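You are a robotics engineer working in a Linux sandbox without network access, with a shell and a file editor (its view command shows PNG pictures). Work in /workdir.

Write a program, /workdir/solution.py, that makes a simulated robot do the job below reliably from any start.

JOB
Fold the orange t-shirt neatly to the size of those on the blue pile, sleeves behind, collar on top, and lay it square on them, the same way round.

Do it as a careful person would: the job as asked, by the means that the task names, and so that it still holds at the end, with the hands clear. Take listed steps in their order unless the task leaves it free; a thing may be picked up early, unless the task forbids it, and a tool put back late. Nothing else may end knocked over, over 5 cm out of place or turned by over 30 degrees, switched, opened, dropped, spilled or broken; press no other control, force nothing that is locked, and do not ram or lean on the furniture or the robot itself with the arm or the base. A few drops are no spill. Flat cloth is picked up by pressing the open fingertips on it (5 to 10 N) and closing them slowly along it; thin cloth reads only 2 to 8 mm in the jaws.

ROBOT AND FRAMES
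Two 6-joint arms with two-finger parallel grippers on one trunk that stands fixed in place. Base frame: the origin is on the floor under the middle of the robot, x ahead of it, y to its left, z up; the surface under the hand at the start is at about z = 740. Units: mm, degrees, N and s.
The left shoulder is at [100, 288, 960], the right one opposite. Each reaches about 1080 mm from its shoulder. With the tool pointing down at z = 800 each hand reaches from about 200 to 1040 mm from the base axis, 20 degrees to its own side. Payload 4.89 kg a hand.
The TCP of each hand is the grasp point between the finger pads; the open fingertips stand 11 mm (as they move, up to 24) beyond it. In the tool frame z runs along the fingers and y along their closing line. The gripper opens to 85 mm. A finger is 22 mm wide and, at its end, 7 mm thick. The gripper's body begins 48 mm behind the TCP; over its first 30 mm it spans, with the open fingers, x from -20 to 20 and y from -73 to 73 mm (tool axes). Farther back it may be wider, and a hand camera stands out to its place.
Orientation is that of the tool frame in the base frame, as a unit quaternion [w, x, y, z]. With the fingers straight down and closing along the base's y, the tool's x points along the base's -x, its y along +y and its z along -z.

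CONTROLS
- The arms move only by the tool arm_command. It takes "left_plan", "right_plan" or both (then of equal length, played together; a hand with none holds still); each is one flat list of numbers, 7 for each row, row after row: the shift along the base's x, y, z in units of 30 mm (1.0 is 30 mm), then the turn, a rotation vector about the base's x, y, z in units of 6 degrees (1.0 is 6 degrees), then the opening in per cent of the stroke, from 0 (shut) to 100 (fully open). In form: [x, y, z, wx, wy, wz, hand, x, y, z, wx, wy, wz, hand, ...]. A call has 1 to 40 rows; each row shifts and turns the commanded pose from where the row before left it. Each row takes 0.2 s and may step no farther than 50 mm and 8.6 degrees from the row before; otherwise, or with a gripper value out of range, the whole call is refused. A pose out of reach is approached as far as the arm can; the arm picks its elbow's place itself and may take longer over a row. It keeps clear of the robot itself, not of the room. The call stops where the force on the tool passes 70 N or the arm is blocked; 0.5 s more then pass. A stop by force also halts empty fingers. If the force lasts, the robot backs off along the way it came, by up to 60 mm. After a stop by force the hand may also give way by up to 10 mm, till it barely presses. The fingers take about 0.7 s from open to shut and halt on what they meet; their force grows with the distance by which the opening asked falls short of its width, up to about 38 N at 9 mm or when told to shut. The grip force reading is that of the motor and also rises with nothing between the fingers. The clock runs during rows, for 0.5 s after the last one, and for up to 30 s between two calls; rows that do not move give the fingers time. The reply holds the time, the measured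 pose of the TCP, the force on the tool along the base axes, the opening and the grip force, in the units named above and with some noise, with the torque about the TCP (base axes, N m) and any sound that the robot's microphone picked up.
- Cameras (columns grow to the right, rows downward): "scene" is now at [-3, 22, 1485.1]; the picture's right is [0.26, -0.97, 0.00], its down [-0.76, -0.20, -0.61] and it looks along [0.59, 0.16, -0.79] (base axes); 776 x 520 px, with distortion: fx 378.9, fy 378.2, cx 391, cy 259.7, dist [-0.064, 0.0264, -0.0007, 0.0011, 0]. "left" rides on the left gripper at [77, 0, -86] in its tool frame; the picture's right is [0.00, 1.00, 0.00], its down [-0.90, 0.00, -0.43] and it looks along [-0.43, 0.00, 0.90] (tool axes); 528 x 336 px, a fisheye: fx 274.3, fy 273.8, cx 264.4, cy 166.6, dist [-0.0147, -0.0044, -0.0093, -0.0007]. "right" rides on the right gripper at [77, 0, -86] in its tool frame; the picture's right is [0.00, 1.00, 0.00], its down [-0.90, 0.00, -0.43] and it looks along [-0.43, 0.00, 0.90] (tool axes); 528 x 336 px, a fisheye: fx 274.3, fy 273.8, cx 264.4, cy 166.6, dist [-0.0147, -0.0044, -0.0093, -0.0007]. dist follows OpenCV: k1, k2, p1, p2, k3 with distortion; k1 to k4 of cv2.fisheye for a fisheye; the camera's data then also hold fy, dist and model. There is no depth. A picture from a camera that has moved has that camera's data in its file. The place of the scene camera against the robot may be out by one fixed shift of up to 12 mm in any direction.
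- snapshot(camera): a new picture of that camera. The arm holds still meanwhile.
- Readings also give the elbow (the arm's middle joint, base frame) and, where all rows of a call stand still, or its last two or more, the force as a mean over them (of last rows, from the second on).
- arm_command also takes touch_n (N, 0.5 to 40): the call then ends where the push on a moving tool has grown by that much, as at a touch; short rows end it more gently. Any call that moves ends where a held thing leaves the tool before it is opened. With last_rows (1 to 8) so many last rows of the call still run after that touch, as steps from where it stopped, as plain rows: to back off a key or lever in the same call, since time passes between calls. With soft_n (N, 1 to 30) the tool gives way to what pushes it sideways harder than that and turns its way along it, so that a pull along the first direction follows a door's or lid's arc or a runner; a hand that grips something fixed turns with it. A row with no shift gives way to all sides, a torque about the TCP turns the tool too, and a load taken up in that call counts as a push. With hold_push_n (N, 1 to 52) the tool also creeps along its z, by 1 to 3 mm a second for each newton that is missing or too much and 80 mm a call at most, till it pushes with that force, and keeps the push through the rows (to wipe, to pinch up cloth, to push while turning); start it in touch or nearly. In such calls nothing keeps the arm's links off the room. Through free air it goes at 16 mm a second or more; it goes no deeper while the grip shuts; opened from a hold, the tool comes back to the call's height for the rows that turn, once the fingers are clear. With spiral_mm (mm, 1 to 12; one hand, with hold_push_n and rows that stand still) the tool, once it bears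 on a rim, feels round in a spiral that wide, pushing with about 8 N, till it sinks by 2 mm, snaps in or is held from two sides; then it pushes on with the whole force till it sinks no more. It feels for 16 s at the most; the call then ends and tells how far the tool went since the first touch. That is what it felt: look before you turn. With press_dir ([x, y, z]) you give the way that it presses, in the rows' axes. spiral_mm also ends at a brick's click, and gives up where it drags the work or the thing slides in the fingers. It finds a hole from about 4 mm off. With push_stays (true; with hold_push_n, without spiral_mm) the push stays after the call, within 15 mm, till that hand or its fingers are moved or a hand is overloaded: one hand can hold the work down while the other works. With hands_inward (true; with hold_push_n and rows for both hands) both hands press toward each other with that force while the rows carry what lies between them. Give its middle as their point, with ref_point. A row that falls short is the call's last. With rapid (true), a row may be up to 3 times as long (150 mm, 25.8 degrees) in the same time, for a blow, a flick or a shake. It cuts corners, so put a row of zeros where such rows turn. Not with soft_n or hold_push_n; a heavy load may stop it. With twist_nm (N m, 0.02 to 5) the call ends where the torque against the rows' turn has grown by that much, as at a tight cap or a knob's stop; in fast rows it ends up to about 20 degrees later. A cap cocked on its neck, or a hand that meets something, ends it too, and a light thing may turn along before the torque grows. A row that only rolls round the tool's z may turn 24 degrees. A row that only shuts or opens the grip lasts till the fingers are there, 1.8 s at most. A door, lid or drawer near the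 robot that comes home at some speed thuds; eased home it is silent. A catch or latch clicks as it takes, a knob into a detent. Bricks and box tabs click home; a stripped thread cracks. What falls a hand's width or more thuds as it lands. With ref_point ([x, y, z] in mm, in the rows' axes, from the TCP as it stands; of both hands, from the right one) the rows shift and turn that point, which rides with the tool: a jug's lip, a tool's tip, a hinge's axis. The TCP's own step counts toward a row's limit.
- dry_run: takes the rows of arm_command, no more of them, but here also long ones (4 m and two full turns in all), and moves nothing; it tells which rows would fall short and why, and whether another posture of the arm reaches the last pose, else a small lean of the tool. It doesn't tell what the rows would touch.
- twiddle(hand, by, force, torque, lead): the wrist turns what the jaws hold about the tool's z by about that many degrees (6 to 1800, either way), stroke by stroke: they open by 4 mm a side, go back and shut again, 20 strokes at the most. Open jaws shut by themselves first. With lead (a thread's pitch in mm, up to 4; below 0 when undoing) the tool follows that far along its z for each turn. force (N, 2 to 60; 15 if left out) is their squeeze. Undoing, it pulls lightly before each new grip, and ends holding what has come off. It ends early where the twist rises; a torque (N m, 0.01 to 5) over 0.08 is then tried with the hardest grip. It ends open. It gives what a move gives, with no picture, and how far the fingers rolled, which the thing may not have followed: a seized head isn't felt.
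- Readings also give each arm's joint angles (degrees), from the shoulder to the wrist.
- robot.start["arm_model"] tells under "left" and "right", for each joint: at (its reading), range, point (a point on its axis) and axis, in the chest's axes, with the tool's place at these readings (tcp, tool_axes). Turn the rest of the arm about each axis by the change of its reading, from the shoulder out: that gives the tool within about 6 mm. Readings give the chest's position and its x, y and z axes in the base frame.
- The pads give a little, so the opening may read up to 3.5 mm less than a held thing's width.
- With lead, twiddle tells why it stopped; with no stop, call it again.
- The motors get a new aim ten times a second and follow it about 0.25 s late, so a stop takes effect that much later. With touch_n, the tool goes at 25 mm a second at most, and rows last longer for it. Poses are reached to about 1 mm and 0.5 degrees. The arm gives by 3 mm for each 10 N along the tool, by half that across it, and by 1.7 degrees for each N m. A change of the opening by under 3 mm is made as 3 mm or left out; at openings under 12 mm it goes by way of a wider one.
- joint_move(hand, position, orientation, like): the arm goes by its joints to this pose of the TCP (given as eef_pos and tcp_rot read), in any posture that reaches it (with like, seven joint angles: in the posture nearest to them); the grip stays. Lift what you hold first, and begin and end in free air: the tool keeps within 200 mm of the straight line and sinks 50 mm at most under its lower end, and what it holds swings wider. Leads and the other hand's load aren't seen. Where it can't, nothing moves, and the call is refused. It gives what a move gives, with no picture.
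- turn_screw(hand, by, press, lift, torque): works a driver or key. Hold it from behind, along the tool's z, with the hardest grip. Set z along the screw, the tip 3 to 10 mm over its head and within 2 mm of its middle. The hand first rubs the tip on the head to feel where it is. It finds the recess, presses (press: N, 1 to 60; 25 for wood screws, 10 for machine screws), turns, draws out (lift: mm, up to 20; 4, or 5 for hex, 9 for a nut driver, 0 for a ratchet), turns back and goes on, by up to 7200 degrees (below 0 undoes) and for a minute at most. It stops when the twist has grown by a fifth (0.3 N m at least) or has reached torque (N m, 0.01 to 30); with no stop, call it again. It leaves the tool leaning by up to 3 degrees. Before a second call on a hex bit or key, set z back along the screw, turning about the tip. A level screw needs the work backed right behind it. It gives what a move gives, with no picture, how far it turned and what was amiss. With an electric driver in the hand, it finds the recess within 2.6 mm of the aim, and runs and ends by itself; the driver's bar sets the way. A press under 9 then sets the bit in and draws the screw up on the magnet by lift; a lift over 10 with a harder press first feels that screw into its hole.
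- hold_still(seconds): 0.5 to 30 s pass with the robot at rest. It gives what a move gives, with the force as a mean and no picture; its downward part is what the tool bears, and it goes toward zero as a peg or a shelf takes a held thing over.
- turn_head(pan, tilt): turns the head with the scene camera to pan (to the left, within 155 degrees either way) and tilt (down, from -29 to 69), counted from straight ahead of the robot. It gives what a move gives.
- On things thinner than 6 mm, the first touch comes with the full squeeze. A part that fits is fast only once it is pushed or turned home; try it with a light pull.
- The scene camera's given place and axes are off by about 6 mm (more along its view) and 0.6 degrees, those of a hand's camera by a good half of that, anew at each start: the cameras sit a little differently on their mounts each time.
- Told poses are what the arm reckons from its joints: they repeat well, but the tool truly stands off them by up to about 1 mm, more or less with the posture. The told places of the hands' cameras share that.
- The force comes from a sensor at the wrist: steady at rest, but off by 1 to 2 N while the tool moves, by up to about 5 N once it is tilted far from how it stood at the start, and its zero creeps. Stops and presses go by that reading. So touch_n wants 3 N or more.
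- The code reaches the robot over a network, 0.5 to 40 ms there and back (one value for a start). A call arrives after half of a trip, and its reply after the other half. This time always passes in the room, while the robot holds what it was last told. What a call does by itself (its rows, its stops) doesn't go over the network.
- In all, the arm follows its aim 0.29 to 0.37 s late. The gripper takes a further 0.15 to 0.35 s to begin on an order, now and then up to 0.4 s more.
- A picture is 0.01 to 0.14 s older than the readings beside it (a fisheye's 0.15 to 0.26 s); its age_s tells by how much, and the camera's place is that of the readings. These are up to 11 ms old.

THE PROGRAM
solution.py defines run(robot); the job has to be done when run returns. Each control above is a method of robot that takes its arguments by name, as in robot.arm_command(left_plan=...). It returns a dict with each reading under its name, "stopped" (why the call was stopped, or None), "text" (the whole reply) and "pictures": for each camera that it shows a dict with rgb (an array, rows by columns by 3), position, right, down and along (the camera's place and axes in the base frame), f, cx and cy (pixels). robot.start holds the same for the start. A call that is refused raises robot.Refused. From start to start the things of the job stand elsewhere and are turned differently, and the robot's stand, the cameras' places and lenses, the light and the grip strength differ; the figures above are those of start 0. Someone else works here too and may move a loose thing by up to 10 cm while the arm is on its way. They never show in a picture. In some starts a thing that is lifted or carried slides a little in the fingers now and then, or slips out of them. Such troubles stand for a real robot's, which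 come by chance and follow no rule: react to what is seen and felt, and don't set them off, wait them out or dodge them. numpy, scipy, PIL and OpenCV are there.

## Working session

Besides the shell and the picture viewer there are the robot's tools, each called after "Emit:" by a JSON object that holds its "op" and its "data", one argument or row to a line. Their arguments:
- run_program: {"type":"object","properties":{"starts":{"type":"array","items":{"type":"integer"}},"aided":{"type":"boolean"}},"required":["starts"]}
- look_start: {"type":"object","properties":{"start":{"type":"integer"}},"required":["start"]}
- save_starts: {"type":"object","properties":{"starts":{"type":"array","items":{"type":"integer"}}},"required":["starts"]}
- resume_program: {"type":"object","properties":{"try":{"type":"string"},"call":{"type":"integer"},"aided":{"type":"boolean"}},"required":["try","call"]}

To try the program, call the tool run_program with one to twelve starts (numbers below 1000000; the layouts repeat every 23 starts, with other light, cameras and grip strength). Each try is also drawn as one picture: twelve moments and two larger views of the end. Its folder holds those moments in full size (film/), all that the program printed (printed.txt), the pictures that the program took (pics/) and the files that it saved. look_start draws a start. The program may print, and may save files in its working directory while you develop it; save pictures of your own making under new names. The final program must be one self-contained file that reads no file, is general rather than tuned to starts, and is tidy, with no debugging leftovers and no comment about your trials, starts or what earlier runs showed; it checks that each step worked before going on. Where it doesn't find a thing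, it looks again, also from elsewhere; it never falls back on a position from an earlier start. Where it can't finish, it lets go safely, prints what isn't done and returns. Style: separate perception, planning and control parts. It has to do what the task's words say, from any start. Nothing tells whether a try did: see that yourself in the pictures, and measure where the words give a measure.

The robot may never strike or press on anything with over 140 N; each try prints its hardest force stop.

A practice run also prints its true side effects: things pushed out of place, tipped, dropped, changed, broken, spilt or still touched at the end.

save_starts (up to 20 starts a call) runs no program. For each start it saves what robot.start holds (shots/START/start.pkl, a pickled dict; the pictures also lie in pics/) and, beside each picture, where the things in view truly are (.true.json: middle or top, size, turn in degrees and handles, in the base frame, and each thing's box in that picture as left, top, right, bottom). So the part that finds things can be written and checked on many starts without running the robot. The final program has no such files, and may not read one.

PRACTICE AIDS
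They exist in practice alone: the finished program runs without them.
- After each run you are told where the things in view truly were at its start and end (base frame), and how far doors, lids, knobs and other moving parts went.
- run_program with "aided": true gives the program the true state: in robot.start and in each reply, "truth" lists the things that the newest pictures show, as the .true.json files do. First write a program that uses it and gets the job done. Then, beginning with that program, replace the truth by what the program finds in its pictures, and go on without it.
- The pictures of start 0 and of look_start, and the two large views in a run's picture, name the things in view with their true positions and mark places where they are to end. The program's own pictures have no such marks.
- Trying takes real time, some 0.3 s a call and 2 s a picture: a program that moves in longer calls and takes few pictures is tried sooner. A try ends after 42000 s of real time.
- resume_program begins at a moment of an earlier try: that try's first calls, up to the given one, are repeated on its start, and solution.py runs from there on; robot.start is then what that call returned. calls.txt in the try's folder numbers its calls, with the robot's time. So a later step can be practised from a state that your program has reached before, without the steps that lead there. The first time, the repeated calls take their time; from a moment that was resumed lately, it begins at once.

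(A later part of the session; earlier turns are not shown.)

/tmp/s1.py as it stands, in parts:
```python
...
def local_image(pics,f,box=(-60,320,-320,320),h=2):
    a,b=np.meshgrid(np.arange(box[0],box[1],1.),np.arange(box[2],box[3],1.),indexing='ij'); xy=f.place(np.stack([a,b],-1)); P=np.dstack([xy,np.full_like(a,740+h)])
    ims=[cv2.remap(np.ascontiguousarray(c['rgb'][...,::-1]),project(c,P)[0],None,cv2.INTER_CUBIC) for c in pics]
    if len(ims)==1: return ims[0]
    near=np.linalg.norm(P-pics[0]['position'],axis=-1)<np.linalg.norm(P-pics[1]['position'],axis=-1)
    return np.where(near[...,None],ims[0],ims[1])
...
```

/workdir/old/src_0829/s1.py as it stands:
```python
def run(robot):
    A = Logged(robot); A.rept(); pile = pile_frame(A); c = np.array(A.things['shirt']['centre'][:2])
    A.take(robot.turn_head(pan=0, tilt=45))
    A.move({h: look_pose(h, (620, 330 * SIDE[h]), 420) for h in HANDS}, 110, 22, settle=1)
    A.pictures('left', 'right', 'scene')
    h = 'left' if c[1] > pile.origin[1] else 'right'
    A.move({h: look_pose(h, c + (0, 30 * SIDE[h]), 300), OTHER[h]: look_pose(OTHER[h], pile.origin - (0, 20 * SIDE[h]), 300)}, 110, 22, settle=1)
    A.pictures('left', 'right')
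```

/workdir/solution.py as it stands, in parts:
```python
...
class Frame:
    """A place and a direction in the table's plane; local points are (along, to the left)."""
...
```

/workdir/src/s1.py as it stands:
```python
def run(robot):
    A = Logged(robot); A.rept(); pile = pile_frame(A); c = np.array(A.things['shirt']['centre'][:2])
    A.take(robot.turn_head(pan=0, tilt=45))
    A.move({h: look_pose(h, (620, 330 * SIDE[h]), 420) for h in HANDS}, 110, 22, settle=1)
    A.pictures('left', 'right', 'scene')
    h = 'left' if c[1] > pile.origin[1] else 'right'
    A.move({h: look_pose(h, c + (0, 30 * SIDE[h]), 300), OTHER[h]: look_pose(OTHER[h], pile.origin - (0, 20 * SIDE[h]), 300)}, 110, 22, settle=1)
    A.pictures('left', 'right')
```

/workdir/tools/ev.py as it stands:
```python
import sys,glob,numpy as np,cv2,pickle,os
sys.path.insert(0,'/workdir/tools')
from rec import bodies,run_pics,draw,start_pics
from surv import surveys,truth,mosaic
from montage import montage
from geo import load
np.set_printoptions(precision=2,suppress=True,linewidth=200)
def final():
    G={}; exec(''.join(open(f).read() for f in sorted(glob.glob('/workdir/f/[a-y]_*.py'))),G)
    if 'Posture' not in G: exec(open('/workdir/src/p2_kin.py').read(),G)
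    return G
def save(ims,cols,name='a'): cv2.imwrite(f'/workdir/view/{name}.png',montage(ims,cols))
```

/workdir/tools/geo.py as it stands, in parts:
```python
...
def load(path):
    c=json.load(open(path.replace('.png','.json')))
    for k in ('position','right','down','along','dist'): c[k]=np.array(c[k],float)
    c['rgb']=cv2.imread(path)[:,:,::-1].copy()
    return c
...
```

View /workdir/view/a.png

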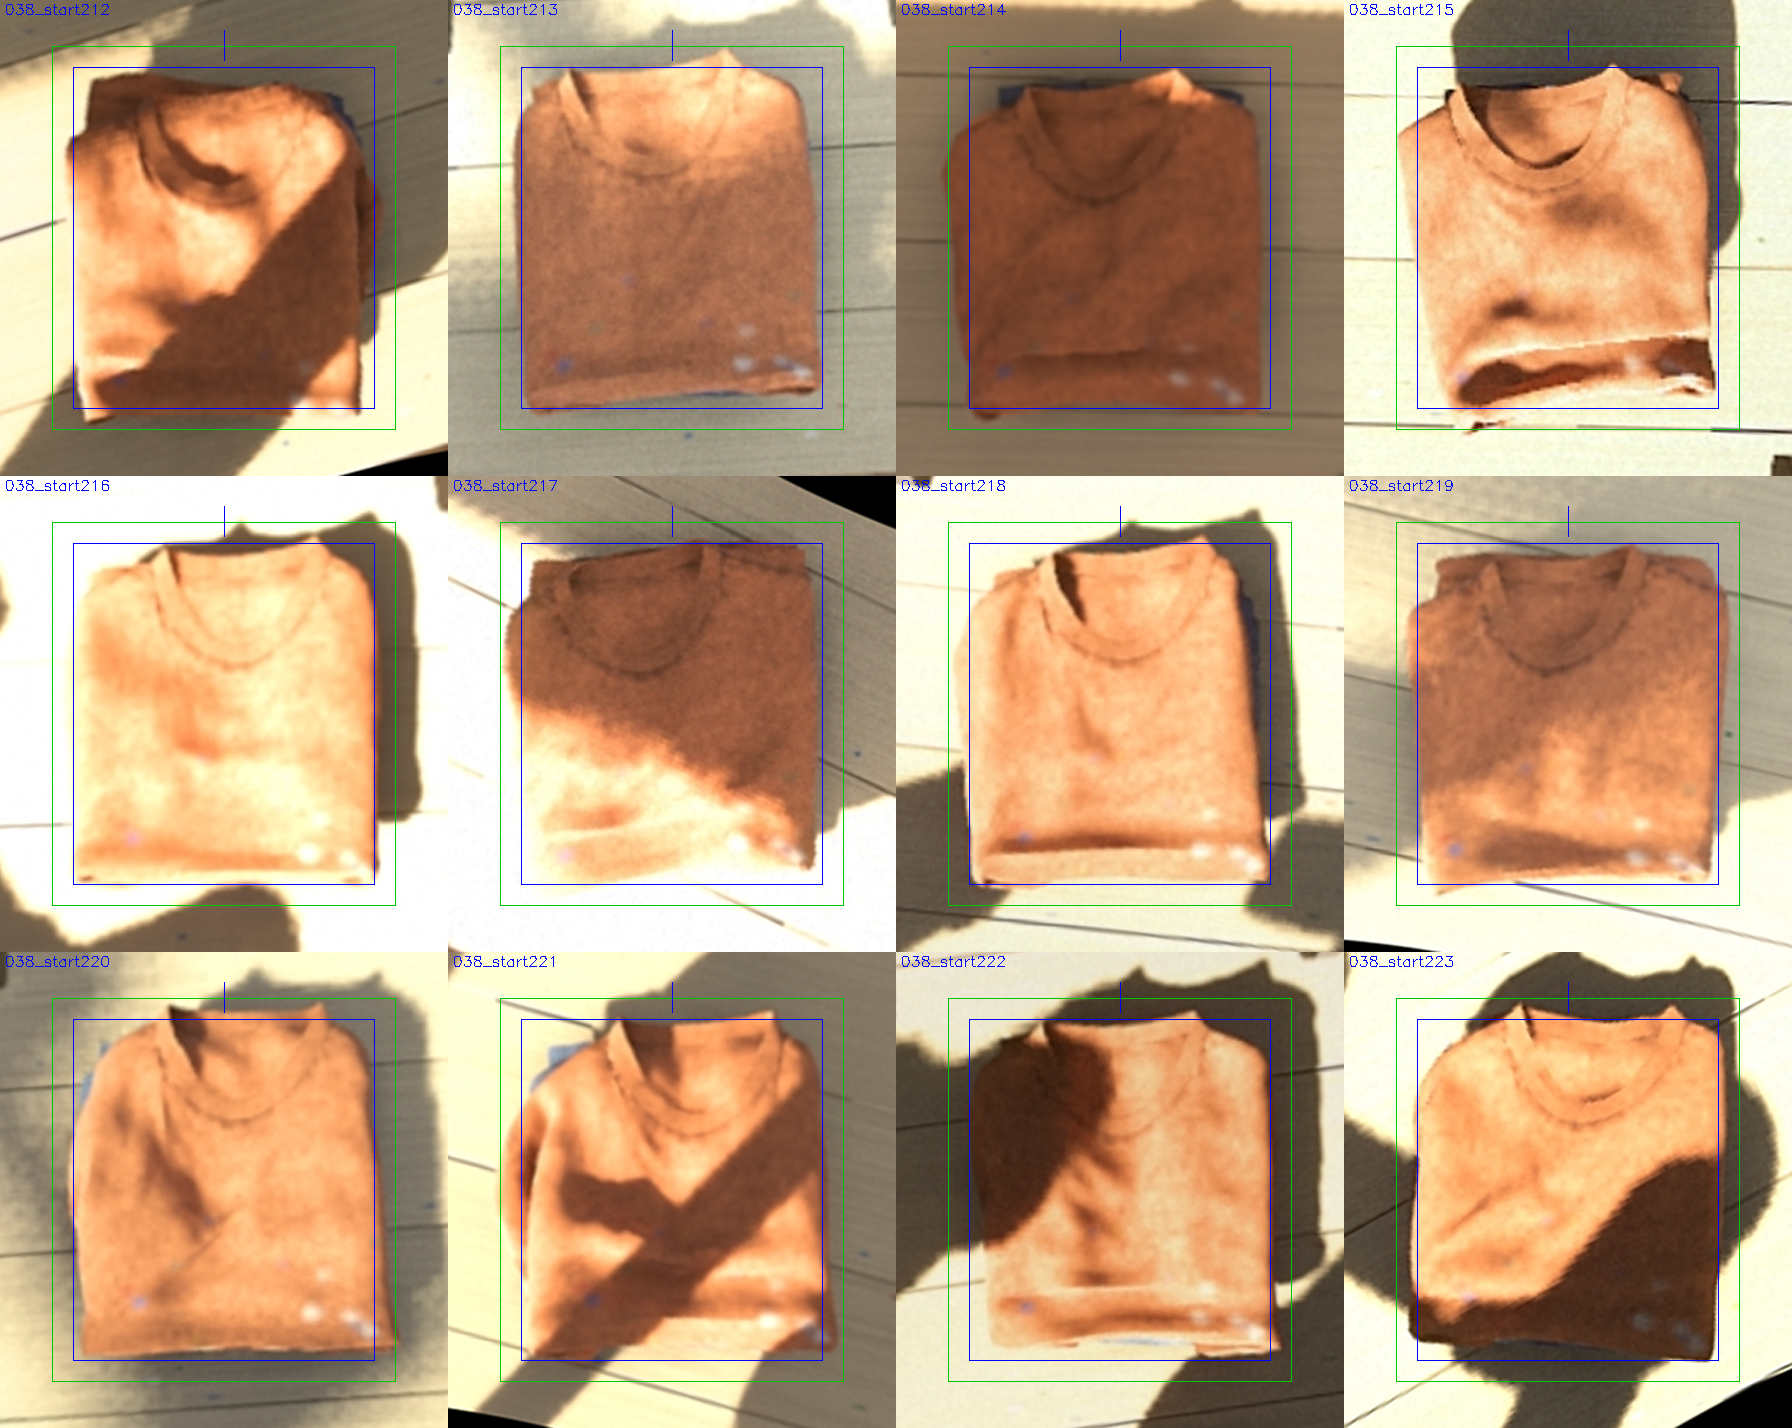

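```bash
cd /workdir; cat > /tmp/x9.py <<'E'
from s1 import *
ims=[]
for n,(o,t) in {212:((559,-230),162.8),215:((708,308),1.0)}.items():
    fs=sorted(glob.glob(f'/workdir/runs/038_start{n}/pics/*.png'),key=lambda f:int(os.path.basename(f).split('_')[0]))
    c=load(fs[-1]); k=2.3
    im=cv2.resize(local_image([c],Frame(o,t),(-170,170,-160,160),50),None,fx=k,fy=k,interpolation=cv2.INTER_CUBIC)
    for m,col in ((0,(255,0,0)),(15,(0,200,0)),(25,(0,0,255))): cv2.rectangle(im,(int(k*(160-107.5-m)),int(k*(170-122-m))),(int(k*(160+107.5+m)),int(k*(170+122+m))),col,1)
    cv2.putText(im,str(n),(4,18),0,.7,(255,0,0)); ims.append(im)
save(ims,2,'a')
rows=[cv2.imread(f'/workdir/runs/038_start{n}/film.png')[600:] for n in (212,214,215,218)]
for r,n in zip(rows,(212,214,215,218)): cv2.putText(r,str(n),(30,30),0,1,(255,255,255),2)
cv2.imwrite('/workdir/view/b.png',np.vstack(rows))
E
cd /tmp; python3 x9.py; cd /workdir; grep -il "slip\|thud\|refus" runs/038_*/printed.txt runs/038_*/calls.txt; grep -c Setback runs/038_*/printed.txt; grep -n "#" solution.py | grep -v -- "-----"
```

```text
runs/038_start212/printed.txt:0
runs/038_start213/printed.txt:2
runs/038_start214/printed.txt:0
runs/038_start215/printed.txt:7
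runs/038_start216/printed.txt:0
runs/038_start217/printed.txt:0
runs/038_start218/printed.txt:0
runs/038_start219/printed.txt:0
runs/038_start220/printed.txt:3
runs/038_start221/printed.txt:6
runs/038_start222/printed.txt:4
runs/038_start223/printed.txt:5
19:AHEAD = (620, 1000, -500, 500)  # where the table's colour is sampled before its edges are known
20:TIP = 23.0  # from the TCP to the ends of the nearly shut fingers
22:# The t-shirt laid flat, in a frame between its neck points that points toward the hem.
25:SCOOP = np.array([(24, 62), (45, 55), (63, 42), (75, 22), (80, 0)], float)  # the seam of the collar's front
26:# The folded ones, in a frame at their middle that points away from the collar.
28:FOLD = 238.0  # where the shirt is folded across
29:CREASE = 86.0  # where its sides are folded in
30:DRAG = 170.0  # how far it is drawn over the table as it lands, which opens its sleeves
224:    # Cloth in full sun fades to the same cream as the table does at the rim of a shadow.
619:    press, least = 7.0, 1.2  # the force on the cloth (N), and the least that the jaws should then read
747:        # The last fold turns the shirt over, so it is laid out the opposite way to those on the pile.
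762:        # Along, to the side, and the reach that the arm has there without leaning; how much that counts.
875:        self.gains = {}  # for each camera, what undoes its colour cast
1057:        self.home = None  # where the pile stood before it was slid
1058:        self.hint = None  # near which place the shirt is best taken up
1059:        self.missed = []  # where that has just failed
```

View /workdir/view/a.png

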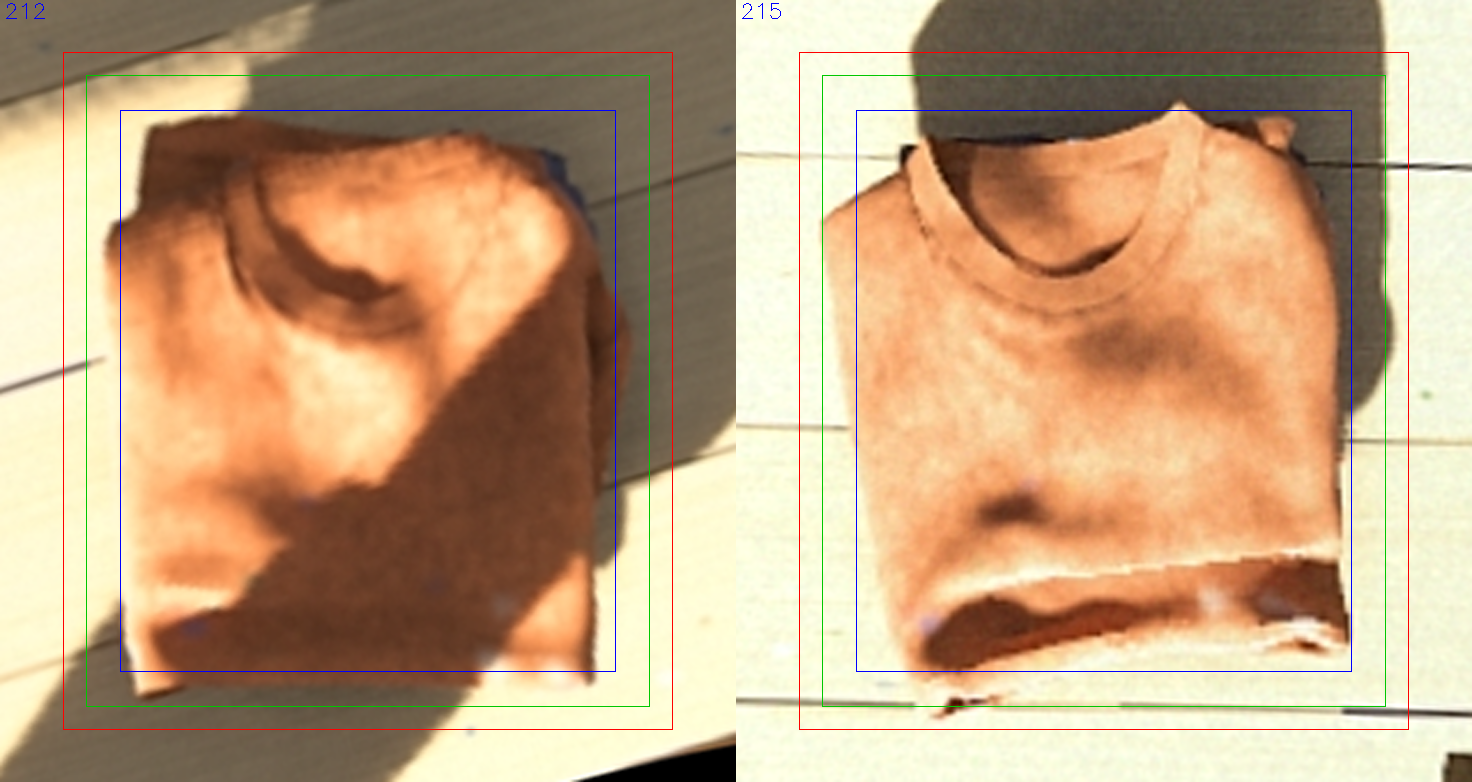

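View /workdir/view/b.png

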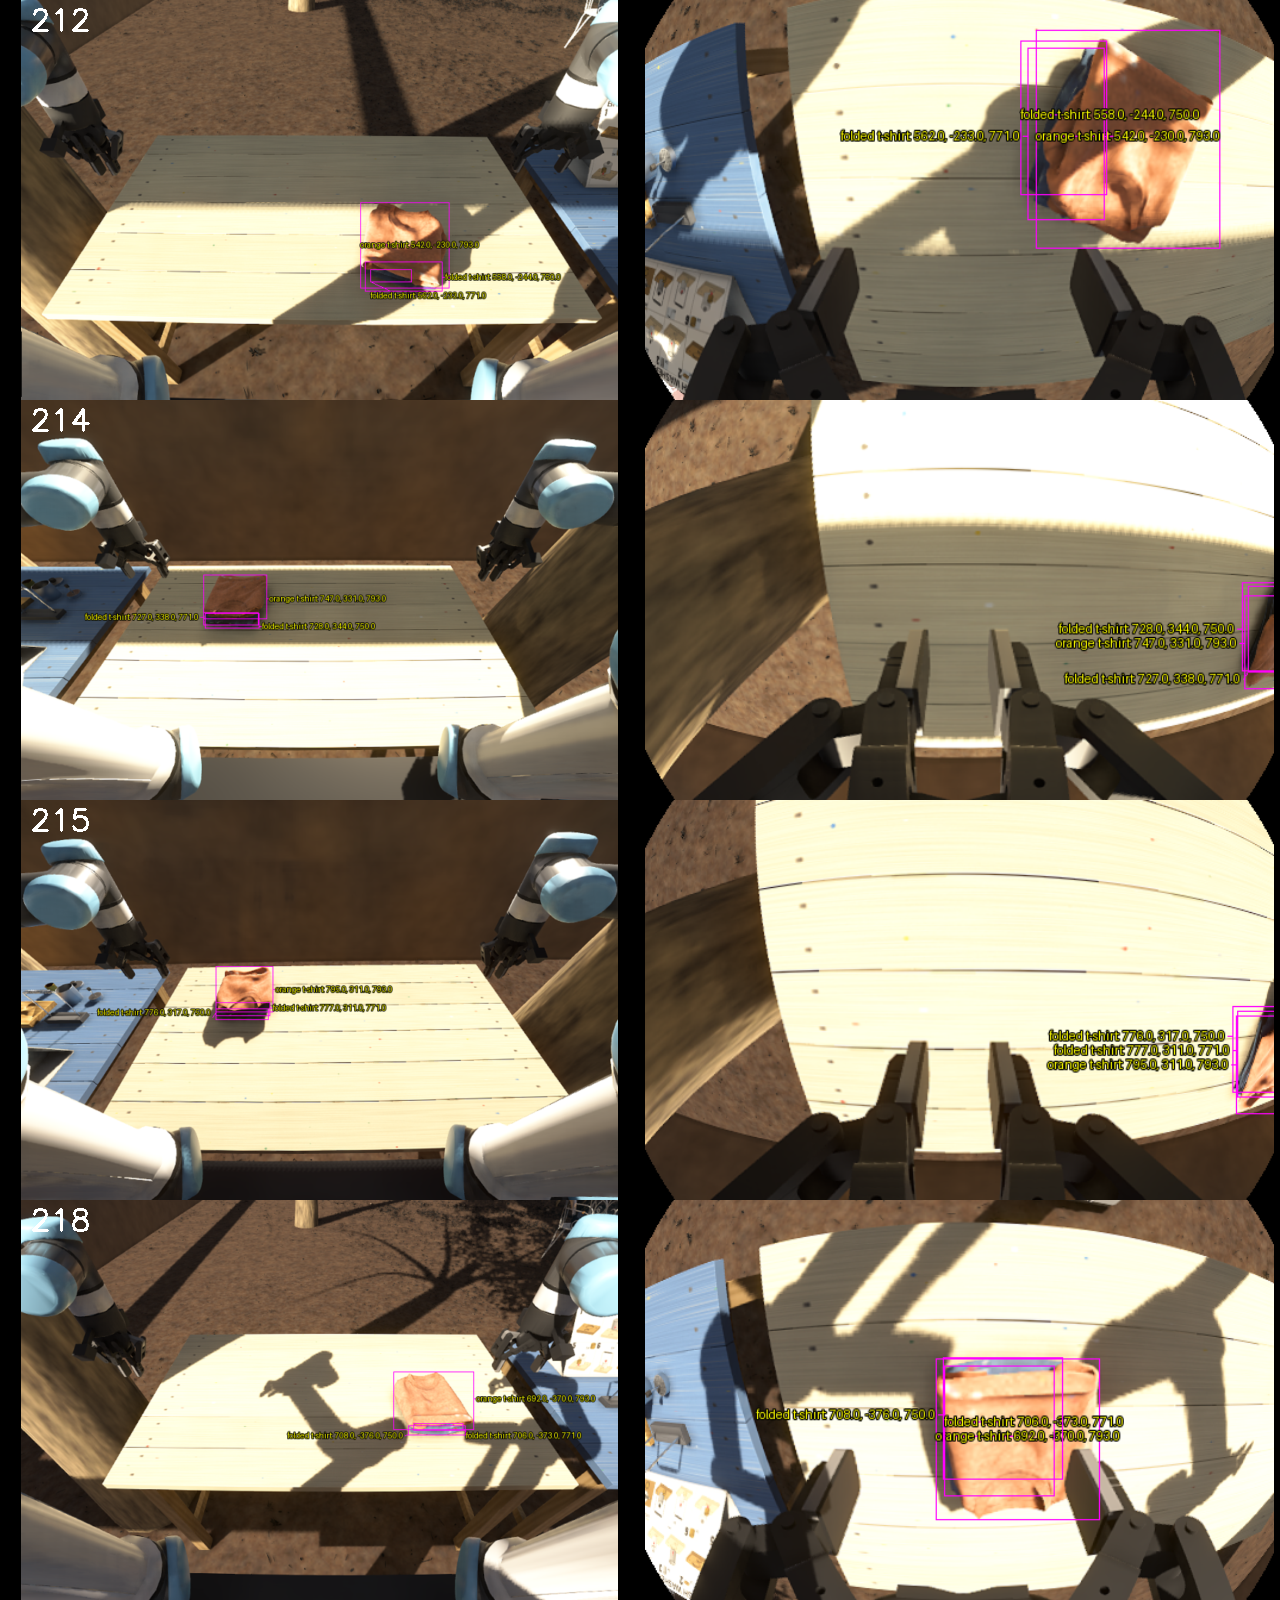

